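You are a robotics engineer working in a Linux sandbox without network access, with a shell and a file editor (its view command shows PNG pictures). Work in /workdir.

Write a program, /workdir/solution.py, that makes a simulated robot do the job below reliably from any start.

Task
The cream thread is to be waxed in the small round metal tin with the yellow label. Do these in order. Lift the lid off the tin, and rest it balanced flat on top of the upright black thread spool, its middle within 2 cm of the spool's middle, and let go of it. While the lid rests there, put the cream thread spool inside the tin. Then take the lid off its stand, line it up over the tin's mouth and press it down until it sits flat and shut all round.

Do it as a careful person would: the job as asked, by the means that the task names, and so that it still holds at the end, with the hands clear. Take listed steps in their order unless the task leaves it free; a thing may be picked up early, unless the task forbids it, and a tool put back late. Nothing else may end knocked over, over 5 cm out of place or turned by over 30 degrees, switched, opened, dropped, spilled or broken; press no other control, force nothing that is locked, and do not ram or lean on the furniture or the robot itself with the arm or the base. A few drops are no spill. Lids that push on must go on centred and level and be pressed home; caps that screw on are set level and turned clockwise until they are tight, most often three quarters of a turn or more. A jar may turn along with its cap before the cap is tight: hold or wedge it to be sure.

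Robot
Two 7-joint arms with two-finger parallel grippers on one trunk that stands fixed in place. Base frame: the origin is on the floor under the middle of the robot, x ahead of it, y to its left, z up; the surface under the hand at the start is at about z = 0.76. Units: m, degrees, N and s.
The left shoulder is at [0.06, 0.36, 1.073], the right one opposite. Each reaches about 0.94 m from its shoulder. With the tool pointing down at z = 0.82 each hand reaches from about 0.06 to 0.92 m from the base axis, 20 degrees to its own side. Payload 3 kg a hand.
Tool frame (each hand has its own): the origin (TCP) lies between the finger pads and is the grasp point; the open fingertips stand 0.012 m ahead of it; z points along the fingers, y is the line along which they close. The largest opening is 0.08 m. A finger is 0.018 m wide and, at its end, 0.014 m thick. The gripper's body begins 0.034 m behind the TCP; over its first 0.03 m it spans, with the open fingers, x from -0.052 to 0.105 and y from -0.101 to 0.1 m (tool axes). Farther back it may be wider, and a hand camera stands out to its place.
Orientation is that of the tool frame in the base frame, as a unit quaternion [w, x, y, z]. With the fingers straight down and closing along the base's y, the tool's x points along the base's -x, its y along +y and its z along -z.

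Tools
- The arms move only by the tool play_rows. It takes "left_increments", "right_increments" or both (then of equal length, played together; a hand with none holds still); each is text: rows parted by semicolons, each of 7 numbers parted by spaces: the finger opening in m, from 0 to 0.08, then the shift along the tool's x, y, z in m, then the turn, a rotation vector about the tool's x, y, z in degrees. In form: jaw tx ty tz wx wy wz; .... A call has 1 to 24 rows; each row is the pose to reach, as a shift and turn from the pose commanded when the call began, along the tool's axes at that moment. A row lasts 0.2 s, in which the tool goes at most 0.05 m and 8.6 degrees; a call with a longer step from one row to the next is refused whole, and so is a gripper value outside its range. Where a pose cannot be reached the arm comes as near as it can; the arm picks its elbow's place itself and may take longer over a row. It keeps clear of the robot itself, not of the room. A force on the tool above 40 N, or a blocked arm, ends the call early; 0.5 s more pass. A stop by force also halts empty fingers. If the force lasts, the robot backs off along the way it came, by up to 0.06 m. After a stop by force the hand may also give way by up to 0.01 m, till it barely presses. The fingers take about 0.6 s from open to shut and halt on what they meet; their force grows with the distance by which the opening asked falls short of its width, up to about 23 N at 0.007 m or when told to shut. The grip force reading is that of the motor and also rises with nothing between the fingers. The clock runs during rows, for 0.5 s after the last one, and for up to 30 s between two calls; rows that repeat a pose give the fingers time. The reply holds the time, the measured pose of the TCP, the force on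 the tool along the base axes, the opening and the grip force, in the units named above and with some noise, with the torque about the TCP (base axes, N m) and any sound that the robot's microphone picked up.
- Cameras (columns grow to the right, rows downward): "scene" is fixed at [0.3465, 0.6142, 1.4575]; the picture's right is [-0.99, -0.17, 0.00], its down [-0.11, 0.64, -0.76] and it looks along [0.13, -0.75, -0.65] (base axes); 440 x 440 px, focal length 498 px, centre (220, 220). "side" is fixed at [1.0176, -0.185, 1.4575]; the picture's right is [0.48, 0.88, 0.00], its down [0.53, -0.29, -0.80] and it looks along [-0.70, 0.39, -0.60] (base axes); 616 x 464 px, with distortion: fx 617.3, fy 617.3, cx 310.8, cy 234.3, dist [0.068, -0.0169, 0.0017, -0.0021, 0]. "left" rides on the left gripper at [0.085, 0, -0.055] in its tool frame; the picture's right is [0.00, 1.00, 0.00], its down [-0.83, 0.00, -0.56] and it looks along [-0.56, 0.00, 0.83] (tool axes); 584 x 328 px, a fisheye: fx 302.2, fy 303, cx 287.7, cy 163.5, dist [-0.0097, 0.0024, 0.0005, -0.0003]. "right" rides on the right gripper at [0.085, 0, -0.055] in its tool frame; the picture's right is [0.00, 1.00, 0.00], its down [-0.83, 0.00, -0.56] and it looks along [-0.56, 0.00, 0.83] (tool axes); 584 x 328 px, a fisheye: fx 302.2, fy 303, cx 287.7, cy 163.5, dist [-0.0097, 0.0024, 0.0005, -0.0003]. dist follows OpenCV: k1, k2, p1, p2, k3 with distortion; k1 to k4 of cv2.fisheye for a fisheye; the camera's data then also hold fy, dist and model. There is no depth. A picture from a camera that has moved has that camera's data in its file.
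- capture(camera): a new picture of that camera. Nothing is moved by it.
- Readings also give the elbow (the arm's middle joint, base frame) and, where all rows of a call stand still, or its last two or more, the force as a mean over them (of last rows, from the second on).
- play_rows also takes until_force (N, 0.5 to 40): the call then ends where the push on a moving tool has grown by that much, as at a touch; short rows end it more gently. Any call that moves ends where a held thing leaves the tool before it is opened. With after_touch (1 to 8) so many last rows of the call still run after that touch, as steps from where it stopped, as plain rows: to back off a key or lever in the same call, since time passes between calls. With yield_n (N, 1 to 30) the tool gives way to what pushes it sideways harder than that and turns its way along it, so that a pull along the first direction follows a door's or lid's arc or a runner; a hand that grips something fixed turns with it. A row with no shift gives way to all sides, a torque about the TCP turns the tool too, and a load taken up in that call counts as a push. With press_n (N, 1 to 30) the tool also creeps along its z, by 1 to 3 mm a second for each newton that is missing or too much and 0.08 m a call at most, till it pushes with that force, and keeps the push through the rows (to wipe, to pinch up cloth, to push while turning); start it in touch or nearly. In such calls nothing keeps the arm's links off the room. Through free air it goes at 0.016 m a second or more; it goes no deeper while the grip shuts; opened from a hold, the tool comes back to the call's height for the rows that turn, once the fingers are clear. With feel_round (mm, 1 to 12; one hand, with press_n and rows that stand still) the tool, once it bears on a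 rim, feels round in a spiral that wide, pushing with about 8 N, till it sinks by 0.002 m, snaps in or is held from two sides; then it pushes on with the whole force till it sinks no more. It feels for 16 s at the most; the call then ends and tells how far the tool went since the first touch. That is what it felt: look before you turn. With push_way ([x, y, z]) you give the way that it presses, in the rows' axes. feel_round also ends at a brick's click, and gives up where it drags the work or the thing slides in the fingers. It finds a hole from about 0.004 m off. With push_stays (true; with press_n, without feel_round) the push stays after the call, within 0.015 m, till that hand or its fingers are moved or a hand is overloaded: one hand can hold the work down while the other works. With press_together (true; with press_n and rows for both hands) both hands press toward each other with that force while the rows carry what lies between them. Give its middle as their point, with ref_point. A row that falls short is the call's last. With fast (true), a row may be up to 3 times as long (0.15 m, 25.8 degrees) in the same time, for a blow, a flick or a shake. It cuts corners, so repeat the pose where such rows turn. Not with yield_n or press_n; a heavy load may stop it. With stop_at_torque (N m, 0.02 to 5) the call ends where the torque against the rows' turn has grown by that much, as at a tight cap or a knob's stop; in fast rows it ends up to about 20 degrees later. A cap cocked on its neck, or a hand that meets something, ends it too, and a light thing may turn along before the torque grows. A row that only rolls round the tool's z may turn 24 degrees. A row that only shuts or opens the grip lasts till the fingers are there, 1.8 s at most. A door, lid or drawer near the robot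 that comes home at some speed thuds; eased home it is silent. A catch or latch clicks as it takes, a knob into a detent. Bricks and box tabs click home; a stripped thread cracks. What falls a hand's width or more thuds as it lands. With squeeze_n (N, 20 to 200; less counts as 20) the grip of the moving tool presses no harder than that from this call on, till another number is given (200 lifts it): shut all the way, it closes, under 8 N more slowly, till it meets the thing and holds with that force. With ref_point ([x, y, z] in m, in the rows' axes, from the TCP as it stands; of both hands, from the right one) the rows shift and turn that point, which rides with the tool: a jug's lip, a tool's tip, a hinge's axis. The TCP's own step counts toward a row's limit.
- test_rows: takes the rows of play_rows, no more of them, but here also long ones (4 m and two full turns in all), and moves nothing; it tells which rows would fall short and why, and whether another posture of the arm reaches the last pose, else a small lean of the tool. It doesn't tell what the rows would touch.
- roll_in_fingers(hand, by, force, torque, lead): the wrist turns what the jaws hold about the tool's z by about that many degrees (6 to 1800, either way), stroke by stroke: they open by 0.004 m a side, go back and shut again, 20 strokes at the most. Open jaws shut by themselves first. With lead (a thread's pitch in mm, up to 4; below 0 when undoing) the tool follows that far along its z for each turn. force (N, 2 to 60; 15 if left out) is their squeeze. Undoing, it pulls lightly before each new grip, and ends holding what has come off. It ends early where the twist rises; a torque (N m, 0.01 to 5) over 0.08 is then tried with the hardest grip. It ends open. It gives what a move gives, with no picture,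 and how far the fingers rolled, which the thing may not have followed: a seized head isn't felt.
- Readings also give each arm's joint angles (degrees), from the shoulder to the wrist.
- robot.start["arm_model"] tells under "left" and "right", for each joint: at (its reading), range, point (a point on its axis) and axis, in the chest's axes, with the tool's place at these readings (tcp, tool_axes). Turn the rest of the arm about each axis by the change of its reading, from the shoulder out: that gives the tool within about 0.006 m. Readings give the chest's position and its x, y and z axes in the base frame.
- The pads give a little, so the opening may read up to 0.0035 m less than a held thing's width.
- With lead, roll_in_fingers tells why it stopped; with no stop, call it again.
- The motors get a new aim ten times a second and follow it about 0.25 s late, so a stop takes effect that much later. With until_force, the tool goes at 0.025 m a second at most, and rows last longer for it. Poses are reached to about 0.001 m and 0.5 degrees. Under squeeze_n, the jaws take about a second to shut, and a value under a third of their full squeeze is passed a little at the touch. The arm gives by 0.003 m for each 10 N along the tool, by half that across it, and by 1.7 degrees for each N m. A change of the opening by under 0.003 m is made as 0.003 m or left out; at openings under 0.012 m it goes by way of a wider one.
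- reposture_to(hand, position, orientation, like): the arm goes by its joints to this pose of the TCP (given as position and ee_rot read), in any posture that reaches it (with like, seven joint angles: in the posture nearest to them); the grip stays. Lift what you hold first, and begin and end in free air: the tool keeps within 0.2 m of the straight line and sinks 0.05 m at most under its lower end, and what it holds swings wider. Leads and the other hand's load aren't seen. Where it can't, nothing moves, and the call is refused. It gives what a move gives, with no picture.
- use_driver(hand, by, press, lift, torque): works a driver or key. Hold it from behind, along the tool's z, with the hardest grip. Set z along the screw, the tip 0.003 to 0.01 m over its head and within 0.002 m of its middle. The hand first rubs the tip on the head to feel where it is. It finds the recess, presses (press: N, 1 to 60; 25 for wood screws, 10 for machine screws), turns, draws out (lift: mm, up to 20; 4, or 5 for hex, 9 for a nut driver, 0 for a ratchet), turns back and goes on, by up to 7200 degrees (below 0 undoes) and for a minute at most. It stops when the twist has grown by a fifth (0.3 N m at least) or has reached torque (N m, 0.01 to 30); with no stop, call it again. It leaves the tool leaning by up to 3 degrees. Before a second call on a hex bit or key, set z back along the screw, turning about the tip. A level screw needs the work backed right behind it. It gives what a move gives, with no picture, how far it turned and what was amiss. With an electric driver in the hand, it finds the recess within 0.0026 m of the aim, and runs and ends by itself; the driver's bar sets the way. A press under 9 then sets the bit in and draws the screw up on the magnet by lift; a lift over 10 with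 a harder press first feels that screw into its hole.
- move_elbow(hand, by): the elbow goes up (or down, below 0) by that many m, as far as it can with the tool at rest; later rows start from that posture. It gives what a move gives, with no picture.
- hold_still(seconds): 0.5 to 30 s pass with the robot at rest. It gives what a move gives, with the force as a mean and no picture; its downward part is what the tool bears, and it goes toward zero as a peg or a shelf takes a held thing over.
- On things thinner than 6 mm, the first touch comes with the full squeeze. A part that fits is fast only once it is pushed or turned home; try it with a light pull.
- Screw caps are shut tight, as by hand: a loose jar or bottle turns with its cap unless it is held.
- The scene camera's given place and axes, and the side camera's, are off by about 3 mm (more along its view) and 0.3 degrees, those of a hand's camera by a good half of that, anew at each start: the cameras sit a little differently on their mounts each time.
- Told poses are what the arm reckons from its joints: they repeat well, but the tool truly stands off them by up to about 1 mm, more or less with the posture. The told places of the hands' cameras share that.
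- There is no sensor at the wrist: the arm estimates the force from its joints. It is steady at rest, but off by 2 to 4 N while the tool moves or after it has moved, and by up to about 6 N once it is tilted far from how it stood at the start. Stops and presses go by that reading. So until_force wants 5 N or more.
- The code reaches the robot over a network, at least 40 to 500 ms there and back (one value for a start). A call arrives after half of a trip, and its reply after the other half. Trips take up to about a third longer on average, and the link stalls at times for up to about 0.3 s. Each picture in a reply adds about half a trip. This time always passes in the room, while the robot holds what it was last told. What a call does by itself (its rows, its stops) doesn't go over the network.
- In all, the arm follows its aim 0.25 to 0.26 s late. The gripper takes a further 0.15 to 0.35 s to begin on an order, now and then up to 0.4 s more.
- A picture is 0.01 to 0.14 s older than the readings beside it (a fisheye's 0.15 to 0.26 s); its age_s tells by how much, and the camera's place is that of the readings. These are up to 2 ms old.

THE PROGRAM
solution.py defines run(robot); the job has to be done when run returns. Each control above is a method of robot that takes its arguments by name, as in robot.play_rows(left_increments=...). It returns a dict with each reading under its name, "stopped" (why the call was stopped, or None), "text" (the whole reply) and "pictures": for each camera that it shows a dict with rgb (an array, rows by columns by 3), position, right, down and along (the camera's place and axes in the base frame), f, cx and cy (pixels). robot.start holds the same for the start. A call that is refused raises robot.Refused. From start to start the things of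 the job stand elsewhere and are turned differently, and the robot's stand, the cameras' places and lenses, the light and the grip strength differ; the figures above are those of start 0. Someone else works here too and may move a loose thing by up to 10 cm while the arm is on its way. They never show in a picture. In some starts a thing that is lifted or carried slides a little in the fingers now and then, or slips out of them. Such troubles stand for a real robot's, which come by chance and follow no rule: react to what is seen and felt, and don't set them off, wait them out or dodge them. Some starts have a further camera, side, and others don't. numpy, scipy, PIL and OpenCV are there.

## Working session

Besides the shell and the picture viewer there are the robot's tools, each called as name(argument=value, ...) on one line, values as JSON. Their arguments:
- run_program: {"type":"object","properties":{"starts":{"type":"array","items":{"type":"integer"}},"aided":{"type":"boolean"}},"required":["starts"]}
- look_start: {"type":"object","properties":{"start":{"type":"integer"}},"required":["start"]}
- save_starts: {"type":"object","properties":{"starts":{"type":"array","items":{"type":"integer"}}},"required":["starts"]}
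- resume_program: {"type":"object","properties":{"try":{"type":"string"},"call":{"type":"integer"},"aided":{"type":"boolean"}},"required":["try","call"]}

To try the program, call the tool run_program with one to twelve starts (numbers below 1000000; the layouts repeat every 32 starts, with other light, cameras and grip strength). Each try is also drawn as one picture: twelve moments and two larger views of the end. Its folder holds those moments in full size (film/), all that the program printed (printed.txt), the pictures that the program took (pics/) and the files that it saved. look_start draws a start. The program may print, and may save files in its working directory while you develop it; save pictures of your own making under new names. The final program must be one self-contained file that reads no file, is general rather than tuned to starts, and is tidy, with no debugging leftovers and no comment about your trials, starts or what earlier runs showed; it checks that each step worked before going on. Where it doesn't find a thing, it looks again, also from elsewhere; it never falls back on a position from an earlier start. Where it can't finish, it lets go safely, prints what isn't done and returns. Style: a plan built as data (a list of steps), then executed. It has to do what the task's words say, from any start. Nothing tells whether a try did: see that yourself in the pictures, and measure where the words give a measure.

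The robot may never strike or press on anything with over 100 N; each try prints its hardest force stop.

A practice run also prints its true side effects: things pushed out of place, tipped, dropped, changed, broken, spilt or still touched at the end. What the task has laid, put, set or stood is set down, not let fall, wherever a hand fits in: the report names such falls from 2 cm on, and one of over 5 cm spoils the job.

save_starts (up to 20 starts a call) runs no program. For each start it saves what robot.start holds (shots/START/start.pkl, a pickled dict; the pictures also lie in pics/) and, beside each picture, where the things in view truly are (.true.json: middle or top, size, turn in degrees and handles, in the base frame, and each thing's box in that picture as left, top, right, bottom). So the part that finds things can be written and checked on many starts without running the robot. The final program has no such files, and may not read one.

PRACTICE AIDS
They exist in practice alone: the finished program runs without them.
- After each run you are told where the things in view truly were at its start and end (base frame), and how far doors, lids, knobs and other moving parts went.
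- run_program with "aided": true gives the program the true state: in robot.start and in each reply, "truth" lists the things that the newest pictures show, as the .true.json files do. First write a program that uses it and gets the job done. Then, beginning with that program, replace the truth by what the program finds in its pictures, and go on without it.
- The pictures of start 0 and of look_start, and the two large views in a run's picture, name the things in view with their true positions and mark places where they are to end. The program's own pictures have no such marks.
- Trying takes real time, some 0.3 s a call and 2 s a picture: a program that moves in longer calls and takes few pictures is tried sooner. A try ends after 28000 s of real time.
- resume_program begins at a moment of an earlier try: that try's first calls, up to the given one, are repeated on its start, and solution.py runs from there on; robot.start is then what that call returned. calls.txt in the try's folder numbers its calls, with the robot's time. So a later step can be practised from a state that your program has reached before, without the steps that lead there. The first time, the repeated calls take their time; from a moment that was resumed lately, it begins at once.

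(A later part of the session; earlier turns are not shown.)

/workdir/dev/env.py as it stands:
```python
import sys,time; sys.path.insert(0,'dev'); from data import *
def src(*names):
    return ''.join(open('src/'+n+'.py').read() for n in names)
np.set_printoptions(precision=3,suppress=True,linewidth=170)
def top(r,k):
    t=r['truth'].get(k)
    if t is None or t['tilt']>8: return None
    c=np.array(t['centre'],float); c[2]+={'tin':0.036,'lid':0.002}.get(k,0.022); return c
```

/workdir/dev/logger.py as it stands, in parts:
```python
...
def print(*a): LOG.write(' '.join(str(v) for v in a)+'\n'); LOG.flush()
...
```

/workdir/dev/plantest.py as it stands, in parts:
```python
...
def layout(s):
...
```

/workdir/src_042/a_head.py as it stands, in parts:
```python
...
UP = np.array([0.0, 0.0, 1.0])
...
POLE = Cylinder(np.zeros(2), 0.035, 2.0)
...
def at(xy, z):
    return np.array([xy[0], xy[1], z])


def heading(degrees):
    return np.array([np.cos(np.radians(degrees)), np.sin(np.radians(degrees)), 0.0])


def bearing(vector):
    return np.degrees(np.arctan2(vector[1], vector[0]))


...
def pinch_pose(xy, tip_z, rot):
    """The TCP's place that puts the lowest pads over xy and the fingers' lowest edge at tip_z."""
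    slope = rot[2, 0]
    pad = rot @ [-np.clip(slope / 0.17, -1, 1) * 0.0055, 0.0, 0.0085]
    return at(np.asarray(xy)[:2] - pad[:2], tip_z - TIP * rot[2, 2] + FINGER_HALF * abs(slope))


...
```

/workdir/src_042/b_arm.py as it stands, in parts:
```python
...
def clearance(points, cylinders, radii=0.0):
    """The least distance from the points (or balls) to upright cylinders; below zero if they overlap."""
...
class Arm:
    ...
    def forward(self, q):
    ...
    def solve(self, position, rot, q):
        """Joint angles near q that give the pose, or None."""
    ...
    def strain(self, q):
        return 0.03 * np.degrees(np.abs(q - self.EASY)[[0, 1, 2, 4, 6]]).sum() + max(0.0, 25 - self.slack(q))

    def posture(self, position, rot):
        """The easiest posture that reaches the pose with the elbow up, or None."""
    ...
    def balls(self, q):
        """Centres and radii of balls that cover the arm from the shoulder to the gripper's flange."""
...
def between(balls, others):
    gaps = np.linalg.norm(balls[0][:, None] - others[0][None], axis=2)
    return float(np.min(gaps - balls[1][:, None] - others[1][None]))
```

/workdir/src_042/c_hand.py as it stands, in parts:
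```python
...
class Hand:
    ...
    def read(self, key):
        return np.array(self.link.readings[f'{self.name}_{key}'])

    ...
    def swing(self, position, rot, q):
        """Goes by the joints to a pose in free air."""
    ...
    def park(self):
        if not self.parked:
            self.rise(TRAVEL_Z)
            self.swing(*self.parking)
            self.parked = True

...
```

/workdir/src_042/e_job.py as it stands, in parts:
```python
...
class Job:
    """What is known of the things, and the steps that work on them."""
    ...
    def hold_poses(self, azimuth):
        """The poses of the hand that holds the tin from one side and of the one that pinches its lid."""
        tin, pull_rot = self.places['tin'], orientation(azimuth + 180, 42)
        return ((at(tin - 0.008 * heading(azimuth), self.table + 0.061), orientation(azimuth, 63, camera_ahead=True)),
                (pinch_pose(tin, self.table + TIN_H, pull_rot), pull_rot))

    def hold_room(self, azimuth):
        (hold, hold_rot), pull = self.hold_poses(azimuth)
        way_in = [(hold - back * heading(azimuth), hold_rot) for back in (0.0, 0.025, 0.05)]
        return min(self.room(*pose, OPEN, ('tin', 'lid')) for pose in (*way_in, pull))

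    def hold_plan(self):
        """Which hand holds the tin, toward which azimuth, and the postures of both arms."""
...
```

View /workdir/runs/043_start20/film/04_79s.png

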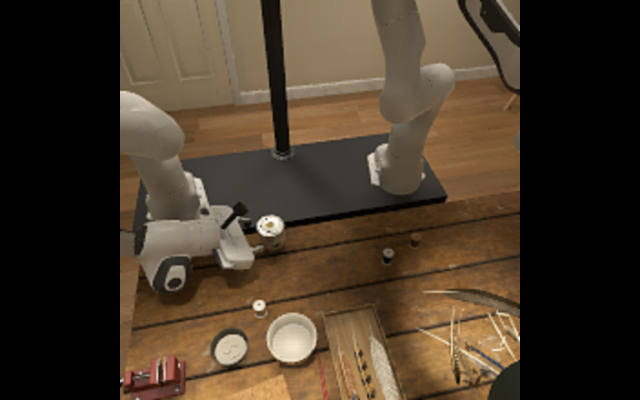

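```bash
cd /workdir; cat > /tmp/hp.py <<'E'
import sys
exec(open('dev/plantest.py').read().split("if __name__")[0])
np.set_printoptions(suppress=True,precision=3,linewidth=160)
for s in (20,27,21,26,2,12,29):
    job=layout(s); print('layout',s,job.places['tin'])
    options=[]
    for (holder, puller), azimuth in itertools.product((job.hands, job.hands[::-1]), range(-135, 136, 15)):
        room, (hold, pull) = job.hold_room(azimuth), job.hold_poses(azimuth)
        hold_q = holder.arm.posture(*hold) if room > 0.003 else None
        pull_q = puller.arm.posture(*pull) if hold_q is not None else None
        if pull_q is None: continue
        holding, pulling = holder.arm.balls(hold_q), puller.arm.balls(pull_q)
        sp=(between(holding, pulling), between(holding, puller.arm.balls(puller.parking[2])) - 0.05,*(clearance(c, [POLE], r) for c, r in (holding, pulling)))
        space=min(sp)
        cost = (holder.arm.strain(hold_q) + puller.arm.strain(pull_q)+ 30 * max(0.0, 0.2 - heading(azimuth)[0])+ 300 * max(0.0, 0.08 - space) + 1500 * max(0.0, 0.012 - room))
        if space>0.02: options.append((cost,holder.name[0],azimuth,np.degrees(hold_q).round(),np.degrees(pull_q).round(),np.array(sp),holder.arm.forward(hold_q)[2][4]))
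    for o in sorted(options,key=lambda o:o[0])[:(9 if s in(20,27) else 1)]: print('  %.0f'%o[0],*o[1:])
print(job.hands[1].arm.points, np.degrees(job.hands[1].arm.limits).T)
E
python /tmp/hp.py
```

```text
layout 20 [ 0.242 -0.089  0.831]
  63 r 105 [ -50.   68.   39.  151. -127.  -16. -180.] [ -22.   59.   71.  145. -141.   32.   83.] [0.111 0.442 0.24  0.121] [ 0.302 -0.314  0.836]
  67 r 90 [ 110.  -82. -136.  155. -157.    2. -153.] [  53.   14.   16.  140.  137.   17. -157.] [0.111 0.436 0.232 0.045] [ 0.283 -0.317  0.845]
layout 27 [ 0.245 -0.121  0.831]
  57 r 105 [ -51.   63.   36.  150. -132.  -22. -177.] [ -16.   60.   70.  140. -138.   33.   83.] [0.111 0.472 0.24  0.116] [ 0.31  -0.344  0.837]
layout 21 [ 0.264 -0.135  0.831]
  57 r 105 [ -49.   60.   35.  147. -134.  -26. -173.] [ -14.   59.   68.  136. -136.   30.   81.] [0.111 0.482 0.24  0.132] [ 0.335 -0.356  0.837]
layout 26 [ 0.275 -0.171  0.831]
  55 r 90 [ -70.   65.   35.  154. -133.  -17. -180.] [  68.   23.    2.  126.  125.   15. -141.] [0.111 0.482 0.24  0.053] [ 0.276 -0.403  0.837]
layout 2 [ 0.277 -0.112  0.831]
  58 r 105 [ -46.   62.   37.  145. -130.  -25. -173.] [ -19.   59.   68.  138. -138.   28.   80.] [0.111 0.475 0.24  0.149] [ 0.347 -0.333  0.837]
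layout 12 [0.292 0.008 0.831]
  29 l 30 [ 78.  25.   1. 136. -64.  71. -19.] [  11.   33.   42.  120.   -5.   74. -151.] [0.023 0.095 0.023 0.206] [ 0.144 -0.044  0.989]
layout 29 [0.301 0.006 0.831]
  29 l 30 [ 77.  25.   1. 135. -65.  70. -20.] [  10.   34.   42.  119.   -6.   74. -152.] [0.023 0.094 0.029 0.213] [ 0.152 -0.046  0.989]
[[ 0.06  -0.36   1.073]
 [ 0.06  -0.36   1.073]
 [ 0.107 -0.353  1.385]
 [ 0.187 -0.335  1.373]
 [ 0.567 -0.248  1.328]
 [ 0.567 -0.248  1.328]
 [ 0.653 -0.228  1.221]] [[-164.  -99. -164.    6. -164.  -33. -209.]
 [ 164.   99.  164.  161.  164.  179.  119.]]
```

```bash
cd /workdir; sed -n 50,70p runs/043_start20/calls.txt | tr '\n' ';'; echo; sed -n 48,72p runs/043_start27/calls.txt | tr '\n' ';'; echo; cat > /tmp/hp2.py <<'E'
import sys
exec(open('dev/plantest.py').read().split("if __name__")[0])
np.set_printoptions(suppress=True,precision=3,linewidth=200)
def wd(h,p,r): return np.linalg.norm(h.arm.forward(h.arm.EASY)[0]*0+p-0.207*r[:,2]-h.arm.base)
for s in (20,27):
    job=layout(s); print('layout',s,job.places['tin'])
    for (holder, puller), azimuth in itertools.product((job.hands, job.hands[::-1]), range(-180, 180, 15)):
        room, (hold, pull) = job.hold_room(azimuth), job.hold_poses(azimuth)
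        hq = holder.arm.posture(*hold); pq = puller.arm.posture(*pull)
        if hq is None and pq is None: continue
        sp=None
        if hq is not None and pq is not None:
            holding, pulling = holder.arm.balls(hq), puller.arm.balls(pq)
            sp=np.array((between(holding, pulling), between(holding, puller.arm.balls(puller.parking[2])) - 0.05,*(clearance(c, [POLE], r) for c, r in (holding, pulling))))
        print(' ',holder.name[0],azimuth,'room %.3f'%room,None if hq is None else np.degrees(hq).round(),None if pq is None else np.degrees(pq).round(),sp)
E
python /tmp/hp2.py
```

```text
50 62.8 s play_rows;51 66.1 s reposture_to;52 70.7 s reposture_to;53 72.3 s play_rows;54 73.4 s hold_still;55 73.5 s capture;56 75.2 s play_rows;57 76.3 s hold_still;58 76.4 s capture;59 79.2 s play_rows;60 80.3 s hold_still;61 80.5 s capture;62 83.1 s play_rows;63 84.9 s play_rows;64 85.9 s reposture_to;65 87.6 s play_rows;66 88.8 s play_rows;67 91.8 s play_rows;68 97.9 s reposture_to;69 101.3 s reposture_to;70 102.1 s play_rows;
48 62.0 s hold_still;49 62.4 s capture;50 65.3 s play_rows;51 69.2 s reposture_to;52 71.0 s reposture_to;53 73.6 s reposture_to;54 77.2 s reposture_to;55 78.1 s play_rows;56 79.3 s hold_still;57 79.5 s capture;58 80.8 s play_rows;59 82.0 s hold_still;60 82.2 s capture;61 85.0 s play_rows;62 88.6 s reposture_to;63 89.7 s reposture_to;64 92.4 s reposture_to;65 96.0 s reposture_to;66 96.9 s play_rows;67 98.0 s hold_still;68 98.2 s capture;69 99.6 s play_rows;70 100.8 s hold_still;71 100.9 s capture;72 103.8 s play_rows;
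layout 20 [ 0.242 -0.089  0.831]
  l -180 room 0.031 [ 44.  39.   7. 110.  40.  82.  27.] [-31. -41. 127. 149. 143. -15. -42.] [ 0.111  0.253  0.168 -0.049]
  l -165 room 0.031 [ 40.  34.   9. 119.  51.  74.  27.] [-18. -47. 116. 156. 152.  -1. -59.] [ 0.111  0.27   0.178 -0.028]
  l -150 room 0.031 [ 38.  30.  11. 128.  65.  65.  26.] None None
  l -135 room 0.031 [ 37.  26.  13. 135.  82.  58.  22.] None None
  l -120 room 0.031 [ 39.  23.  13. 141. 101.  54.  17.] None None
  l -105 room 0.031 [ 44.  20.  11. 146. 123.  51.  11.] None None
  l -90 room 0.031 [ 56.  18.   4. 149. 146.  51.   7.] None None
  l -45 room 0.031 [  77.   18.   -1.  149. -144.   52.   -8.] None None
  l -30 room 0.031 [  83.   20.   -2.  146. -122.   54.  -13.] None None
  l -15 room 0.031 [  85.   22.   -1.  141. -102.   58.  -18.] [  39.    5.    2.  153.   42.   57. -158.] [ 0.092  0.075 -0.055  0.185]
  l 0 room 0.031 [ 86.  26.  -0. 135. -84.  63. -22.] [  41.    8.    2.  148.   31.   61. -161.] [ 0.064  0.045 -0.025  0.172]
  l 15 room 0.031 [ 87.  30.   0. 127. -68.  70. -24.] [  44.   10.    2.  144.   22.   65. -166.] [ 0.033  0.019 -0.032  0.157]
  l 30 room 0.031 [ 86.  34.   1. 118. -55.  78. -25.] [  11.   15.   37.  142.    5.   66. -163.] [ 0.009 -0.    -0.028  0.163]
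  l 45 room 0.031 [ 85.  39.   0. 109. -43.  85. -24.] [  14.   16.   38.  140.   -4.   69. -168.] [-0.03  -0.019 -0.017  0.143]
  l 60 room 0.031 [ 82.  43.   1. 100. -33.  93. -21.] [  17.   17.   39.  139.  -12.   70. -173.] [-0.077 -0.026 -0.     0.12 ]
  l 75 room 0.031 [ 79.  47.   0.  92. -24. 100. -17.] [  20.   16.   40.  140.  -20.   71. -178.] [-0.091 -0.022  0.014  0.093]
  l 90 room 0.031 [ 75.  51.  -1.  85. -14. 106. -11.] [  23.   15.   41.  142.  -27.   70. -184.] [-0.108  0.003  0.029  0.066]
  l 105 room 0.031 [ 70.  53.   1.  81.  -5. 109.  -3.] [-20. -81. 101. 143.  51.  81. 101.] [-0.002  0.046  0.056 -0.089]
  l 120 room 0.031 [ 65.  53.   1.  81.   5. 109.   4.] [-14. -80. 103. 148.  51.  71.  92.] [ 0.012  0.095  0.081 -0.082]
  l 135 room 0.031 [ 60.  51.   1.  85.  14. 106.  12.] [  70.    4.    2.  155.  -48.   54. -203.] [-0.015  0.144  0.105  0.036]
  l 150 room 0.031 [ 56.  47.   1.  92.  24. 100.  18.] None None
  l 165 room 0.031 [ 48.  43.   6. 101.  31.  91.  24.] [-46. -38. 136. 141. 149. -28. -42.] [ 0.096  0.226  0.153 -0.061]
  r -180 room 0.031 [ 31.  25.   5. 135.  31.  78.  14.] [-17. -72. 111. 141.  59.  29.  51.] [ 0.111  0.32   0.209 -0.087]
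  r -165 room 0.031 [ 36.  28.   5. 129.  22.  83.  12.] [-18. -76. 107. 135.  50.  43.  68.] [ 0.075  0.278  0.196 -0.101]
  r -150 room 0.031 [ 45.  30.   2. 125.  14.  87.   8.] [-22. -78. 105. 129.  46.  57.  81.] [ 0.032  0.231  0.17  -0.07 ]
  r -135 room 0.031 [ 51.  31.   1. 123.   6.  89.   4.] [-27. -80. 103. 121.  44.  70.  92.] [ 0.003  0.186  0.147 -0.081]
  r -120 room 0.031 [ 57.  31.   0. 122.  -2.  89.  -1.] [-33. -82. 102. 114.  45.  82. 102.] [-0.004  0.148  0.112 -0.075]
  r -105 room 0.031 [ 63.  30.  -0. 124. -11.  88.  -5.] [  31.   44.   50.  108.  -45.   91. -180.] [-0.126  0.125  0.075  0.124]
  r -90 room 0.031 [ 68.  29.   0. 127. -19.  86.  -9.] [  30.   45.   48.  105.  -37.   92. -172.] [-0.087  0.121  0.043  0.146]
  r -75 room 0.031 [ 73.  27.   1. 132. -29.  82. -11.] [  64.   33.    6.  105.   -7.   84. -181.] [-0.084  0.097  0.013  0.085]
  r -60 room 0.031 [ 60.  25.  17. 137. -43.  82.  -9.] [  59.   33.    8.  105.    1.   83. -173.] [-0.052  0.098 -0.007  0.103]
  r -45 room 0.031 [ 58.  22.  22. 143. -55.  79.  -9.] [  24.   42.   44.  108.  -12.   81. -150.] [ 0.046  0.123 -0.013  0.196]
  r -30 room 0.031 [ 53.  20.  29. 150. -68.  76.  -9.] [  20.   39.   43.  112.   -3.   74. -143.] [ 0.075  0.167 -0.04   0.207]
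  r -15 room 0.031 None [  17.   36.   43.  118.    5.   66. -138.] None
  r 0 room 0.031 None [  14.   33.   44.  125.   15.   56. -134.] None
  r 15 room 0.031 None [  12.   29.   45.  131.   27.   47. -131.] None
  r 30 room 0.031 None [  48.   18.    9.  135.   58.   48. -141.] None
  r 45 room 0.031 None [  60.   15.   -1.  139.   75.   42. -141.] None
  r 60 room 0.031 None [  53.   14.   10.  142.   91.   32. -142.] None
  r 75 room 0.031 None [  18.   20.   48.  141.  112.   15. -153.] None
  r 90 room 0.031 [ 110.  -82. -136.  155. -157.    2. -153.] [  53.   14.   16.  140.  137.   17. -157.] [0.111 0.436 0.232 0.045]
  r 105 room 0.031 [ -50.   68.   39.  151. -127.  -16. -180.] [ -22.   59.   71.  145. -141.   32.   83.] [0.111 0.442 0.24  0.121]
  r 120 room 0.031 None [ -21.   59.   74.  149. -139.   47.   97.] None
  r 135 room 0.031 [ 27.  16.   2. 154.  68.  66.  11.] [147.  45. -61. 136. 152.   8. -93.] [ 0.111  0.41   0.222 -0.078]
  r 150 room 0.031 [ 29.  19.   1. 147.  55.  70.  13.] [143.  47. -55. 130. 142.  -5. -69.] [ 0.111  0.386  0.218 -0.095]
  r 165 room 0.031 [ 33.  22.   0. 141.  43.  75.  13.] [-20. -64. 117. 143.  74.  13.  25.] [ 0.111  0.355  0.21  -0.073]
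layout 27 [ 0.245 -0.121  0.831]
  l -180 room -0.008 [ 45.  42.   8. 104.  41.  83.  29.] [-26. -43. 123. 155. 146. -11. -44.] [ 0.111  0.238  0.163 -0.029]
  l -165 room -0.001 [ 41.  37.  10. 114.  52.  74.  30.] None None
  l -150 room 0.006 [ 39.  33.  12. 123.  65.  64.  29.] None None
  l -135 room 0.006 [ 38.  29.  14. 131.  82.  57.  25.] None None
  l -120 room 0.006 [ 39.  26.  15. 137. 102.  51.  19.] None None
  l -105 room 0.017 [ 44.  23.  14. 141. 124.  48.  12.] None None
  l -90 room 0.031 [ 58.  21.   4. 144. 147.  49.   8.] None None
  l -45 room 0.031 [  78.   21.   -1.  144. -143.   50.  -10.] None None
  l -30 room 0.031 [  83.   23.   -2.  141. -121.   52.  -16.] None None
  l -15 room 0.006 [  82.   25.    1.  136. -101.   58.  -21.] [  35.    3.    2.  155.   39.   57. -160.] [ 0.09   0.05  -0.025  0.198]
  l 0 room 0.004 [ 86.  29.   0. 129. -82.  64. -25.] [  38.    6.    2.  151.   29.   61. -164.] [ 0.064  0.021 -0.027  0.184]
  l 15 room 0.007 [ 87.  33.   0. 121. -67.  71. -27.] [  41.    8.    2.  148.   20.   64. -168.] [ 0.034 -0.005 -0.03   0.168]
  l 30 room 0.031 [ 86.  38.   1. 112. -54.  80. -27.] [   9.   12.   36.  146.    5.   65. -167.] [ 0.008 -0.023 -0.029  0.168]
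  l 45 room 0.031 [ 86.  43.  -0. 102. -43.  88. -27.] [  12.   13.   37.  144.   -4.   67. -171.] [-0.032 -0.035 -0.019  0.148]
  l 60 room 0.031 [ 83.  48.   0.  91. -33.  97. -23.] [  16.   13.   38.  144.  -12.   68. -176.] [-0.073 -0.047 -0.004  0.123]
  l 75 room 0.031 [ 79.  53.   1.  81. -24. 105. -18.] [  19.   12.   38.  145.  -19.   68. -181.] [-0.097 -0.041  0.009  0.096]
  l 90 room 0.031 [ 75.  57.   0.  73. -14. 111. -12.] [  22.   10.   39.  148.  -27.   66. -187.] [-0.1   -0.011  0.027  0.07 ]
  l 105 room 0.016 [ 71.  59.   0.  69.  -4. 115.  -4.] [  64.    6.    2.  151.  -29.   61. -196.] [-0.106  0.035  0.05   0.045]
  l 120 room 0.006 [ 66.  59.   0.  69.   6. 114.   6.] [  67.    3.    1.  156.  -39.   57. -200.] [-0.073  0.086  0.076  0.047]
  l 135 room 0.006 [ 61.  56.   1.  75.  16. 110.  14.] None None
  l 150 room 0.006 [ 57.  52.   1.  83.  25. 103.  20.] None None
  l 165 room -0.003 [54. 47.  1. 93. 34. 95. 25.] [-42. -38. 133. 147. 147. -24. -39.] [ 0.091  0.208  0.136 -0.046]
  r -180 room -0.008 [ 34.  24.  -0. 137.  30.  79.  10.] [-21. -73. 110. 135.  55.  30.  53.] [ 0.091  0.342  0.208 -0.097]
  r -165 room -0.001 [ 31.  26.   7. 133.  19.  82.  11.] [-22. -77. 107. 129.  48.  45.  70.] [ 0.05   0.302  0.208 -0.074]
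  r -150 room 0.006 [ 36.  28.   7. 130.  10.  85.   8.] [-26. -79. 105. 122.  44.  59.  83.] [ 0.01   0.258  0.193 -0.077]
  r -135 room 0.006 [ 48.  29.   1. 128.   4.  87.   2.] [-31. -81. 103. 115.  43.  72.  94.] [-0.016  0.211  0.156 -0.074]
  r -120 room 0.006 [ 55.  28.   0. 128.  -4.  87.  -2.] [-37. -83. 102. 107.  45.  85. 104.] [-0.016  0.175  0.118 -0.07 ]
  r -105 room 0.017 [ 61.  28.  -0. 130. -12.  85.  -6.] [  34.   49.   51.  100.  -47.   96. -181.] [-0.139  0.154  0.082  0.131]
  r -90 room 0.031 [ 66.  26.  -0. 133. -21.  83.  -8.] [  33.   50.   49.   97.  -39.   96. -172.] [-0.089  0.146  0.051  0.149]
  r -75 room 0.031 [ 53.  25.  18. 137. -36.  83.  -5.] [  65.   38.    6.   97.   -6.   87. -181.] [-0.106  0.124  0.03   0.078]
  r -60 room 0.031 [ 54.  23.  21. 142. -46.  80.  -7.] [  60.   38.    9.   97.    0.   87. -172.] [-0.055  0.126  0.004  0.098]
  r -45 room 0.031 [ 51.  20.  26. 148. -57.  78.  -7.] [  57.   37.    8.  100.    9.   84. -164.] [-0.009  0.152  0.002  0.109]
  r -30 room 0.031 [ 45.  18.  34. 155. -70.  76.  -6.] [  23.   44.   44.  105.   -5.   77. -140.] [ 0.076  0.196 -0.044  0.204]
  r -15 room 0.006 None [  19.   41.   44.  112.    3.   67. -134.] None
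  r 0 room 0.004 None [  16.   37.   44.  119.   12.   57. -130.] None
  r 15 room 0.007 None [  14.   33.   45.  126.   23.   47. -127.] None
  r 30 room 0.031 None [  13.   29.   46.  132.   37.   36. -126.] None
  r 45 room 0.031 None [  12.   27.   49.  136.   55.   26. -128.] None
  r 60 room 0.031 None [  49.   17.   15.  137.   89.   30. -139.] None
  r 75 room 0.031 None [  22.   24.   47.  135.  110.   11. -152.] None
  r 90 room 0.031 None [  71.   17.   -0.  136.  133.   18. -150.] None
  r 105 room 0.016 [ -51.   63.   36.  150. -132.  -22. -177.] [ -16.   60.   70.  140. -138.   33.   83.] [0.111 0.472 0.24  0.116]
  r 120 room 0.006 None [ -14.   59.   73.  143. -136.   47.   97.] None
  r 135 room 0.006 [ 21.  15.   2. 155.  64.  67.  10.] [142.  46. -58. 130. 148.   6. -90.] [ 0.111  0.425  0.231 -0.097]
  r 150 room 0.006 [ 25.  18.   1. 149.  51.  71.  11.] [136.  47. -50. 124. 139.  -9. -68.] [ 0.103  0.412  0.227 -0.096]
  r 165 room -0.003 [ 29.  21.   0. 143.  40.  75.  12.] [-23. -66. 116. 138.  69.  15.  28.] [ 0.111  0.38   0.219 -0.092]
```

```bash
cd /workdir; cp solution.py solution_043.py; cat > dev/x30.py <<'E'

def run(robot):
    np.set_printoptions(suppress=True, precision=3, linewidth=200)
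    out = open('log.txt', 'w')
    def P(*a): print(*a, file=out, flush=True)
    job = Job(robot)
    lid = [t for t in robot.start['truth'] if t['name'] == 'lid'][0]['centre']
    job.places = {'lid': at(lid, .8354), 'tin': at(lid, .831)}
    for h in job.hands: h.park()
    holder, puller, azimuth, hold_q, pull_q = job.hold_plan()
    (hold, hold_rot), (pull, pull_rot) = job.hold_poses(azimuth)
    toward = heading(azimuth); P(holder.name, azimuth, np.degrees(hold_q).round(), np.degrees(pull_q).round())
    def test(h, poses):
        rows = '; '.join(' '.join(f'{v:.5f}' for v in (0.08, *(h.rot.T @ (p - h.position)), 0, 0, 0)) for p in poses)
        P('    test', getattr(robot, 'test_rows')(**{f'{h.name}_increments': rows})['text'][:700])
    over = pinch_pose(lid, .8354 + 0.008, pull_rot)
    for h, pre, rot, q, poses in ((holder, at(hold - 0.05 * toward, .96), hold_rot, hold_q, [hold - .05 * toward + .05 * UP, hold - .045 * toward, hold]),
                                  (puller, at(over + 0.09 * toward, .96), pull_rot, pull_q, [over + .015 * (toward + UP), over, pull])):
        wrist = pre - 0.207 * rot[:, 2] - h.arm.base
        for d in (0, 0.04, 0.08, 0.12, 0.16):
            p = pre + d * heading(bearing(wrist))
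            near = h.arm.solve(p, rot, q)
            P(h.name, d, p, 'near', None if near is None else np.degrees(near).round())
            try:
                h.swing(p, rot, q if near is None else near)
                P('    ok', h.read('joint angles').round())
                test(h, [pre] + poses); test(h, poses)
            except Setback as e:
                P('    ', e)
            h.park()
E
cat src/a_head.py src/b_arm.py src/c_hand.py src/d0_view.py src/d_see.py src/e_job.py dev/x30.py > solution.py
```

```text
(no output)
```

run_program(starts=[20,27], aided=true)

```text
start 20: the program ran to its end; ended at 83 s after 40 calls; force stops 0; side effects: none; picture: runs/045_start20/film.png
truly, at the start (base frame, m): small wax polish tin middle [0.242, -0.089, 0.795], turned -11.0 degrees; lid middle [0.242, -0.089, 0.833], turned -11.0 degrees; thread spool middle [0.375, 0.207, 0.781], turned -154.0 degrees; thread spool middle [0.455, -0.144, 0.781], turned -2.0 degrees; lamp shade middle [0.862, 0.163, 1.183], turned to -0.0 degrees (shut 0.0, open 50.0); vice jaw middle [0.57, -0.368, 0.815], slid to 0.0 (shut 0.0, open 0.012); barred wing feather middle [0.619, 0.286, 0.764], turned -21.0 degrees; speckled pheasant feather middle [0.641, 0.297, 0.763], turned -11.0 degrees; white goose feather middle [0.63, 0.104, 0.77], turned -1.0 degrees; tan downy feather middle [0.646, 0.312, 0.764], turned -12.0 degrees; small pointed feather middle [0.708, 0.279, 0.761], turned -127.0 degrees; waste quill stub middle [0.512, -0.228, 0.766], turned -105.0 degrees; tin scrap dish middle [0.53, -0.22, 0.772], turned -90.0 degrees; grey goose feather middle [0.677, 0.311, 0.762], turned 39.0 degrees; vice screw middle [0.57, -0.447,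 0.812], turned to 0.0 degrees (shut 0.0, open 1440.0); small mottled feather middle [0.69, 0.302, 0.76], turned 26.0 degrees
truly, at the end (base frame, m): small wax polish tin middle [0.242, -0.089, 0.795], turned -11.0 degrees; lid middle [0.242, -0.089, 0.833], turned -11.0 degrees; thread spool middle [0.375, 0.207, 0.781], turned -154.0 degrees; thread spool middle [0.455, -0.144, 0.781], turned -2.0 degrees; vice screw middle [0.57, -0.447, 0.812], turned to 0.0 degrees (shut 0.0, open 1440.0); vice jaw middle [0.57, -0.368, 0.815], slid to 0.0 (shut 0.0, open 0.012); dark grey feather middle [0.533, 0.39, 0.763], turned 65.0 degrees; thread spool middle [0.34, 0.3, 0.781], turned -90.0 degrees; thick quill rail middle [0.581, 0.435, 0.762], turned -112.0 degrees; pencil middle [0.575, 0.675, 0.764], turned 3.0 degrees; small spotted feather middle [0.61, 0.425, 0.763], turned 6.0 degrees; straight long quill middle [0.63, 0.402, 0.763], turned 2.0 degrees; curved long quill middle [0.65, 0.441, 0.762], turned -4.0 degrees; plywood gluing jig middle [0.545, 0.785, 0.765], turned -90.0 degrees
truly, parts that move: lamp shade turns from 0 (shut) to 50 (open) degrees: -0 at the start, -0 to -0 on the way, -0 at the end; vice jaw slides from 0 (shut) to 12 (open) mm: 0 at the start, 0 to 0 on the way, 0 at the end; vice screw turns from 0 (shut) to 1440 (open) degrees: 0 at the start, 0 to 0 on the way, 0 at the end

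start 27: the program ran to its end; ended at 77 s after 40 calls; force stops 0; side effects: none; picture: runs/045_start27/film.png
truly, at the start (base frame, m): small wax polish tin middle [0.245, -0.121, 0.795], turned -67.0 degrees; lid middle [0.245, -0.121, 0.833], turned -67.0 degrees; thread spool middle [0.439, 0.176, 0.781], turned 74.0 degrees; thread spool middle [0.368, -0.122, 0.781], turned -84.0 degrees; vice screw middle [0.57, -0.447, 0.812], turned to 0.0 degrees (shut 0.0, open 1440.0); vice jaw middle [0.57, -0.368, 0.815], slid to 0.0 (shut 0.0, open 0.012); white soaking dish middle [0.545, -0.08, 0.78], turned -90.0 degrees; long feather tray middle [0.63, 0.065, 0.77], turned -90.0 degrees; barred tail feather middle [0.634, 0.063, 0.77], turned 0.0 degrees; white goose feather middle [0.63, 0.104, 0.77], turned -1.0 degrees; black-tipped feather middle [0.638, 0.024, 0.769], turned 1.0 degrees; sanding disc middle [0.782, -0.3, 0.835], turned to 0.0 degrees (shut 0.0, open 360.0); thread spool middle [0.34, 0.3, 0.781], turned -90.0 degrees; waste quill stub middle [0.536, -0.228, 0.766], turned -81.0 degrees; wooden stirring stick middle [0.645, -0.265, 0.761], turned -98.0 degrees; tin scrap dish middle [0.53, -0.22, 0.772], turned -90.0 degrees
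truly, at the end (base frame, m): small wax polish tin middle [0.245, -0.121, 0.795], turned -67.0 degrees; lid middle [0.245, -0.121, 0.833], turned -67.0 degrees; thread spool middle [0.439, 0.176, 0.781], turned 74.0 degrees; thread spool middle [0.368, -0.122, 0.781], turned -84.0 degrees; vice screw middle [0.57, -0.447, 0.812], turned to 0.0 degrees (shut 0.0, open 1440.0); vice jaw middle [0.57, -0.368, 0.815], slid to 0.0 (shut 0.0, open 0.012); dark grey feather middle [0.532, 0.39, 0.763], turned 65.0 degrees; thread spool middle [0.34, 0.3, 0.781], turned -90.0 degrees; thick quill rail middle [0.581, 0.435, 0.762], turned -112.0 degrees; pencil middle [0.575, 0.675, 0.764], turned 3.0 degrees; small spotted feather middle [0.61, 0.425, 0.763], turned 6.0 degrees; straight long quill middle [0.63, 0.402, 0.763], turned 2.0 degrees; curved long quill middle [0.65, 0.441, 0.762], turned -4.0 degrees; plywood gluing jig middle [0.545, 0.785, 0.765], turned -90.0 degrees
truly, parts that move: vice screw turns from 0 (shut) to 1440 (open) degrees: 0 at the start, 0 to 0 on the way, 0 at the end; vice jaw slides from 0 (shut) to 12 (open) mm: 0 at the start, 0 to 0 on the way, 0 at the end; sanding disc turns from 0 (shut) to 360 (open) degrees: 0 at the start, 0 to 0 on the way, 0 at the end
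```

```bash
cd /workdir; cat runs/044_start20/log.txt runs/044_start27/log.txt | cut -c1-420
```

```text
cat: runs/044_start20/log.txt: No such file or directory
cat: runs/044_start27/log.txt: No such file or directory
```

```bash
cd /workdir; cat runs/045_start20/log.txt runs/045_start27/log.txt | cut -c1-420
```

```text
right 105 [ -50.   68.   39.  151. -127.  -16. -180.] [ -22.   59.   71.  145. -141.   32.   83.]
right 0 [ 0.257 -0.145  0.96 ] near None
    ok [ -70.   44.   69.  155. -144.  -33. -141.]
    test every row is in reach
    test every row is in reach
right 0.04 [ 0.297 -0.139  0.96 ] near None
    ok [ -67.   52.   72.  146. -156.  -32. -124.]
    test every row is in reach
    test every row is in reach
right 0.08 [ 0.336 -0.133  0.96 ] near None
    ok [-14. -16.  28. 162.  78.  75.  34.]
    test right hand would fall short: row 1, 2 (row 1: joint 4 at its end (1 is at the shoulder); short by 0.01 m and 0.0 degrees; another posture of the arm reaches the last pose)
    test every row is in reach
right 0.12 [ 0.376 -0.127  0.96 ] near None
    ok [-45. -14.  58. 155.  79.  79.  33.]
    test right hand would fall short: row 1, 2 (row 1: joint 4 at its end (1 is at the shoulder); short by 0.01 m and 0.0 degrees; another posture of the arm reaches the last pose)
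    test every row is in reach
right 0.16 [ 0.415 -0.121  0.96 ] near None
    ok [ -1.  -2.  14. 148.  73.  69.  36.]
    test right hand would fall short: row 1, 2 (row 1: joint 4 at its end (1 is at the shoulder); short by 0.014 m and 0.0 degrees; another posture of the arm reaches the last pose)
    test every row is in reach
left 0 [ 0.218 -0.001  0.96 ] near None
     reposture_to was refused: it found no way there; nothing moved
left 0.04 [ 0.237 -0.036  0.96 ] near [ -50.   47.   96.  157. -117.   22.   70.]
    ok [ -50.   49.   96.  158. -116.   24.   68.]
    test every row is in reach
    test every row is in reach
left 0.08 [ 0.256 -0.071  0.96 ] near [ -41.   48.   91.  151. -115.   24.   68.]
    ok [ -41.   49.   91.  151. -115.   24.   68.]
    test every row is in reach
    test every row is in reach
left 0.12 [ 0.275 -0.106  0.96 ] near [ -32.   48.   86.  144. -113.   24.   66.]
    ok [ -32.   48.   86.  144. -112.   24.   66.]
    test every row is in reach
    test every row is in reach
left 0.16 [ 0.294 -0.141  0.96 ] near [ -24.   48.   81.  137. -110.   23.   64.]
    ok [ -24.   48.   81.  137. -110.   23.   64.]
    test every row is in reach
    test every row is in reach
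right 105 [ -51.   63.   36.  150. -132.  -22. -177.] [ -16.   60.   70.  140. -138.   33.   83.]
right 0 [ 0.26  -0.177  0.96 ] near None
     reposture_to was refused: it found no way there; nothing moved
right 0.04 [ 0.3   -0.176  0.96 ] near None
    ok [-25. -26.  32. 169.  74.  84.  31.]
    test right hand would fall short: row 1 (row 1: joint 4 at its end (1 is at the shoulder); short by 0.007 m and 0.0 degrees; another posture of the arm reaches the last pose)
    test every row is in reach
right 0.08 [ 0.34  -0.175  0.96 ] near None
    ok [-20. -16.  26. 162.  71.  78.  32.]
    test right hand would fall short: row 1 (row 1: joint 4 at its end (1 is at the shoulder); short by 0.008 m and 0.0 degrees; another posture of the arm reaches the last pose)
    test every row is in reach
right 0.12 [ 0.38  -0.175  0.96 ] near None
    ok [-41. -12.  46. 155.  71.  80.  32.]
    test right hand would fall short: row 1 (row 1: joint 4 at its end (1 is at the shoulder); short by 0.008 m and 0.0 degrees; another posture of the arm reaches the last pose)
    test every row is in reach
right 0.16 [ 0.42  -0.174  0.96 ] near None
    ok [ -9.  -2.  14. 148.  66.  74.  34.]
    test right hand would fall short: row 1 (row 1: joint 4 at its end (1 is at the shoulder); short by 0.008 m and 0.0 degrees; another posture of the arm reaches the last pose)
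    test every row is in reach
left 0 [ 0.221 -0.033  0.96 ] near [ -50.   47.   98.  159. -117.   23.   72.]
    ok [ -50.   49.   98.  159. -117.   25.   70.]
    test every row is in reach
    test every row is in reach
left 0.04 [ 0.239 -0.069  0.96 ] near [ -41.   48.   93.  152. -116.   25.   71.]
    ok [ -41.   49.   92.  152. -116.   26.   70.]
    test every row is in reach
    test every row is in reach
left 0.08 [ 0.256 -0.104  0.96 ] near [ -32.   48.   88.  146. -114.   26.   69.]
    ok [ -32.   49.   88.  146. -114.   26.   69.]
    test every row is in reach
    test every row is in reach
left 0.12 [ 0.274 -0.14   0.96 ] near [ -24.   48.   83.  139. -111.   25.   67.]
    ok [ -24.   48.   83.  138. -112.   25.   67.]
    test every row is in reach
    test every row is in reach
left 0.16 [ 0.291 -0.176  0.96 ] near [ -17.   49.   78.  131. -108.   24.   64.]
    ok [ -16.   48.   77.  131. -108.   23.   65.]
    test every row is in reach
    test every row is in reach
```

```bash
cd /workdir; for d in runs/042_start130 runs/040_start98 runs/039_start98; do [ -f $d/trace.txt ] && { echo $d; grep -E "loosen_lid|pull_lid" $d/trace.txt | cut -c1-150 | head -32; }; done 2>/dev/null | head -50; for d in runs/04[0-2]_* runs/03[6-9]_*; do grep -h "set_jaw/loosen_lid" $d/trace.txt 2>/dev/null| head -1 | sed "s|^|$d |" | cut -c1-160; done | awk '{k=$1; sub(/.*start/,"",k); k=k%32; if(!(k in s)){s[k]=1; print k, $0}}' | sort -n | sed 's/set_jaw.loosen_lid//; s/miss \[[^]]*\]//; s/runs.//' | cut -c1-125
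```

```text
runs/042_start130
76.3 r travel/loosen_lid [ 0.2925 -0.1673  0.96  ] miss [-0.1  0.5 -0.1] 0.5 q [-18. -27.  28. 170.  75.  82.  32.] F [-2. -0. -5.] gap 0.0801 
79.7 r loosen_lid [ 0.2925 -0.1673  0.8705] miss [-0.4 -0.5  0. ] 0.5 q [-20.  -2.  31. 167.  78.  66.  16.] F [-0.  1. -3.] gap 0.0801 
84.5 r loosen_lid [ 0.2912 -0.1624  0.8205] miss [ 0.  -0.3  0. ] 0.5 q [-19.  13.  30. 163.  81.  57.   7.] F [-3.  1. -4.] gap 0.0801 
89.0 r loosen_lid [ 0.2795 -0.119   0.8205] miss [-0.1  0.5 -0.1] 0.5 q [-14.  14.  35. 162.  90.  54.   6.] F [-1. -0. -2.] gap 0.0801 
91.1 r set_jaw/loosen_lid [ 0.2795 -0.119   0.8205] miss [-0.3  0.4 -0.1] 0.6 q [-14.  14.  35. 162.  90.  54.   6.] F [-1. -0. -2.] gap 0.0708 
98.7 l travel/loosen_lid [ 0.2538 -0.0228  0.96  ] miss [-0.2  0.3  0.6] 0.2 q [ -53.   47.   96.  158. -116.   20.   66.] F [-2.  3. -1.] gap 0.0451 
100.1 l loosen_lid [ 0.2732 -0.0952  0.8728] miss [0.  0.3 0.5] 0.2 q [ -26.   59.   74.  143. -133.   30.   74.] F [-2.  2. -1.] gap 0.0451 
101.1 l loosen_lid [ 0.2771 -0.1097  0.8578] miss [0.  0.6 0.5] 0.3 q [ -22.   62.   71.  140. -134.   31.   74.] F [-1.  2. -0.] gap 0.0451 
103.2 l touch/pull_lid [ 0.2771 -0.1097  0.8438] miss [0.  0.1 6.3] 0.0 q [ -22.   63.   70.  139. -136.   31.   75.] F [-1.  2.  0.] gap 0.0451 STOP
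104.7 l touch/pull_lid [ 0.2771 -0.1097  0.8438] miss [0.  0.2 6.3] 0.0 q [ -22.   63.   70.  139. -136.   31.   74.] F [-1.  2.  0.] gap 0.0451 STOP
105.7 l pull_lid/loosen_lid [ 0.2771 -0.1095  0.8551] miss [ 0.1 -0.1 -0.5] 0.0 q [ -22.   63.   70.  140. -135.   31.   74.] F [-1.  2. -1.] gap 0.04
107.7 l set_jaw/pull_lid [ 0.2771 -0.1095  0.8551] miss [ 0.  -0.3  0. ] 0.0 q [ -22.   62.   71.  140. -135.   31.   74.] F [-1.  2. -1.] gap 0.0801 
108.7 l land/pull_lid [ 0.2771 -0.1097  0.8503] miss [ 0.1 -0.3  0. ] 0.2 q [ -22.   63.   70.  139. -136.   31.   74.] F [-1.  1. -1.] gap 0.0801 
109.7 l land/pull_lid [ 0.2771 -0.1097  0.8463] miss [ 0.2 -0.  -0.5] 0.1 q [ -21.   64.   70.  139. -136.   31.   75.] F [-2.  1. -1.] gap 0.0801 
110.7 l land/pull_lid [ 0.277  -0.1097  0.8506] miss [ 0.3 -0.   0.1] 0.1 q [ -22.   63.   70.  139. -136.   31.   74.] F [-1.  1. -2.] gap 0.0801 
111.8 l land/pull_lid [ 0.277  -0.1097  0.8466] miss [ 0.  -0.3 -0.2] 0.2 q [ -21.   64.   70.  139. -136.   31.   75.] F [-1.  1. -1.] gap 0.0801 
113.6 l set_jaw/pull_lid [ 0.277  -0.1097  0.8466] miss [-0.1 -0.2  0. ] 0.1 q [ -21.   64.   70.  139. -136.   31.   75.] F [-1.  1. -1.] gap 0.0686 
115.8 l pull_lid/loosen_lid [ 0.2771 -0.1097  0.8533] miss [ 0.3 -0.4 -0.6] 0.1 q [ -22.   63.   70.  139. -135.   31.   74.] F [-1.  1. -2.] gap 0.06
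116.8 l pull_lid/loosen_lid [ 0.2771 -0.1097  0.8503] miss [ 0.3 -0.5  0.5] 0.1 q [ -22.   63.   70.  139. -136.   31.   74.] F [-1.  1. -0.] gap 0.06
118.6 l set_jaw/pull_lid [ 0.2771 -0.1097  0.8503] miss [ 0.3 -0.4  0.5] 0.1 q [ -22.   63.   70.  139. -136.   31.   74.] F [-1.  0. -0.] gap 0.0795 
119.6 l pull_lid/loosen_lid [ 0.2771 -0.1097  0.8623] miss [-0.1 -0.1 -0.1] 0.1 q [ -22.   62.   72.  140. -134.   31.   74.] F [-0.  1. -1.] gap 0.07
121.5 l let_go/loosen_lid [ 0.259  -0.0421  0.9323] miss [ 0.2  0.3 -0.2] 0.1 q [ -44.   50.   87.  154. -123.   24.   70.] F [-1.  0. -1.] gap 0.0795
130.8 r let_go/loosen_lid [ 0.2925 -0.1673  0.8205] miss [-0.3  0.4 -0.2] 0.6 q [-19.  13.  29. 163.  80.  57.   7.] F [-1.  2. -4.] gap 0.0801 
runs/039_start98
81.6 r travel/loosen_lid [ 0.2918 -0.1673  0.96  ] miss [-0.  -0.4 -0.2] 0.1 q [-18. -26.  27. 170.  75.  82.  32.] F [-1. -2.  1.] gap 0.0800 
85.2 r loosen_lid [ 0.2918 -0.1673  0.8705] miss [-0.2 -0.6 -0.6] 0.2 q [-20.  -2.  30. 167.  79.  66.  15.] F [ 0. -3.  1.] gap 0.0800 
90.1 r loosen_lid [ 0.2905 -0.1625  0.8205] miss [-0.4 -0.2 -0.2] 0.3 q [-18.  13.  29. 163.  82.  57.   7.] F [-1. -1. -0.] gap 0.0800 
94.8 r loosen_lid [ 0.2789 -0.119   0.8205] miss [ 0.  -0.6  0. ] 0.3 q [-14.  14.  34. 163.  91.  55.   6.] F [-1. -2.  2.] gap 0.0800 
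96.6 r set_jaw/loosen_lid [ 0.2789 -0.119   0.8205] miss [ 0.1 -0.7  0.1] 0.3 q [-14.  14.  34. 163.  91.  55.   6.] F [-1. -2.  2.] gap 0.0709 
104.4 l travel/loosen_lid [ 0.2531 -0.0228  0.96  ] miss [0.2 0.1 0.2] 0.1 q [ -53.   47.   96.  158. -116.   20.   66.] F [ 0. -0. -1.] gap 0.0448 
106.0 l loosen_lid [ 0.2725 -0.0953  0.8728] miss [-0.3 -0.3 -0.3] 0.1 q [ -26.   59.   73.  143. -133.   30.   75.] F [0. 1. 1.] gap 0.0448 
107.0 l loosen_lid [ 0.2764 -0.1098  0.8578] miss [-0.4  0.2 -0. ] 0.2 q [ -22.   62.   71.  140. -134.   31.   75.] F [1. 1. 1.] gap 0.0448 
109.0 l touch/pull_lid [ 0.2764 -0.1098  0.8438] miss [-0.3 -0.7  6.1] 0.0 q [ -21.   63.   70.  139. -136.   31.   75.] F [0. 0. 2.] gap 0.0448 STOP
110.4 l touch/pull_lid [ 0.2764 -0.1098  0.8438] miss [-0.3 -0.3  6.1] 0.0 q [ -21.   63.   70.  139. -136.   31.   75.] F [0. 0. 1.] gap 0.0448 STOP
111.4 l pull_lid/loosen_lid [ 0.2761 -0.1101  0.8549] miss [ 0.1  0.1 -0.3] 0.2 q [ -22.   62.   71.  140. -135.   31.   75.] F [ 0.  0. -0.] gap 0.04
113.5 l set_jaw/pull_lid [ 0.2761 -0.1101  0.8549] miss [ 0.1 -0.1 -0.4] 0.2 q [ -22.   62.   70.  140. -135.   31.   75.] F [ 0.  1. -0.] gap 0.0798 
114.5 l land/pull_lid [ 0.2764 -0.1098  0.8501] miss [-0.1  0.3  0.5] 0.1 q [ -22.   63.   70.  139. -136.   31.   75.] F [-0.  0.  1.] gap 0.0798 
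115.5 l land/pull_lid [ 0.2764 -0.1098  0.8461] miss [ 0.   0.5 -0.3] 0.2 q [ -21.   63.   70.  139. -137.   31.   75.] F [0. 0. 2.] gap 0.0798 
117.5 l set_jaw/pull_lid [ 0.2764 -0.1098  0.8461] miss [-0.4  0.3 -0.1] 0.1 q [ -21.   63.   70.  139. -136.   31.   75.] F [0. 0. 2.] gap 0.0688 
119.7 l pull_lid/loosen_lid [ 0.2764 -0.1098  0.8531] miss [ 0.  -0.  -0.4] 0.0 q [ -22.   62.   70.  139. -135.   31.   75.] F [ 1.  1. -2.] gap 0.06
120.7 l pull_lid/loosen_lid [ 0.2764 -0.1098  0.8501] miss [0.1 0.1 0.1] 0.2 q [ -21.   63.   70.  139. -136.   31.   75.] F [1. 1. 1.] gap 0.0688 
122.6 l set_jaw/pull_lid [ 0.2764 -0.1098  0.8501] miss [0.1 0.1 0.1] 0.0 q [ -21.   63.   70.  139. -136.   31.   75.] F [1. 1. 1.] gap 0.0796 
123.6 l pull_lid/loosen_lid [ 0.2764 -0.1098  0.8621] miss [0.1 0.2 0. ] 0.0 q [ -22.   61.   72.  140. -134.   30.   74.] F [-0. -0. -1.] gap 0.0796 
125.5 l let_go/loosen_lid [ 0.2583 -0.0422  0.9321] miss [ 0.3  0.4 -0.2] 0.0 q [ -43.   50.   87.  153. -123.   23.   71.] F [ 0. -1.  1.] gap 0.0796
134.7 r let_go/loosen_lid [ 0.2918 -0.1673  0.8205] miss [ 0.3 -1.   0.2] 0.3 q [-19.  13.  28. 163.  80.  58.   7.] F [-2. -2.  0.] gap 0.0800 
0 041_start0 76.2 r  [0.4543 0.0191 0.8208]  0.5 q [  49.   26.    6.  133. -115.   54.  -22.] F [ 4.  2. -0.] gap 0.0
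1 040_start97 83.0 l  [ 0.3715 -0.2087  0.8207]  0.2 q [  72.   37.   -3.  113. -106.   48.  -32.] F [ 2.  2. -1.] gap
2 041_start2 83.1 r  [ 0.2797 -0.1194  0.8209]  0.2 q [-14.  14.  34. 162.  90.  55.   7.] F [ 6. -1. -2.] gap 0.0710 
3 041_start3 71.0 l  [ 0.3663 -0.0333  0.8215]  0.3 q [ 58.  27.  11. 133. -89.  67. -22.] F [ 1.  0. -1.] gap 0.0716 
4 041_start4 77.4 r  [0.4314 0.0091 0.8211]  0.1 q [  49.   25.    8.  137. -114.   57.  -21.] F [-2.  3.  2.] gap 0.0
5 041_start5 77.0 l  [ 0.4104 -0.1031  0.8214]  0.3 q [  57.   29.    4.  129. -122.   50.  -23.] F [-2.  1. -4.] gap 
6 042_start134 75.4 r  [0.4043 0.0702 0.8215]  0.5 q [  65.   28.   -2.  130. -104.   55.  -24.] F [-3. -2. -0.] gap 0
7 040_start103 98.7 l  [ 0.4294 -0.0727  0.8211]  0.1 q [  52.   27.    5.  132. -127.   50.  -21.] F [-4. -1.  2.] ga
8 040_start104 80.2 l  [ 0.353  -0.0131  0.8211]  0.3 q [ 48.  26.  21. 137. -91.  70. -21.] F [-1.  0.  0.] gap 0.071
9 040_start105 120.0 r  [0.4201 0.0052 0.8214]  0.4 q [ 50.  27.  11. 133. -96.  64. -24.] F [1. 2. 1.] gap 0.0717 
10 040_start106 79.8 r  [ 0.3011 -0.0523  0.8203]  0.2 q [ 54.  23.  20. 143. -73.  74. -14.] F [-2.  0. -1.] gap 0.071
11 040_start107 77.4 l  [ 0.3594 -0.0506  0.8209]  0.5 q [  64.   25.    4.  136. -102.   59.  -21.] F [-2.  2.  1.] ga
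12 040_start108 117.9 l  [0.2859 0.0031 0.821 ]  0.4 q [ 73.  25.   6. 135. -66.  72. -18.] F [-1. -2.  5.] gap 0.0715 
13 040_start109 82.2 l  [ 0.3077 -0.0976  0.8211]  0.5 q [ 75.  31.   3. 124. -76.  68. -26.] F [ 0. -1.  1.] gap 0.071
14 040_start110 81.1 l  [ 0.4299 -0.0716  0.821 ]  0.2 q [  52.   27.    5.  132. -128.   50.  -20.] F [1. 1. 1.] gap 0.07
15 040_start111 80.4 r  [ 0.6569 -0.1866  0.8213]  0.3 q [ -2.  37.   7. 114.  90.  54.  33.] F [-1. -0.  1.] gap 0.071
16 042_start112 81.3 r  [ 0.5509 -0.1818  0.8209]  0.4 q [  2.  26.   4. 134.  99.  56.  22.] F [ 1. -2. -3.] gap 0.071
17 042_start113 89.4 l  [ 0.3515 -0.1432  0.8203]  0.4 q [  67.   28.   -1.  129. -133.   46.  -18.] F [ 3. -2.  0.] ga
18 042_start114 70.5 l  [ 0.4136 -0.0706  0.8207]  0.4 q [  64.   29.   -1.  129. -104.   54.  -24.] F [-2.  0.  1.] ga
19 040_start115 94.1 r  [ 0.7017 -0.088   0.8215]  0.3 q [  4.  45.  12. 101.  91.  46.  40.] F [2. 1. 1.] gap 0.0706 
```

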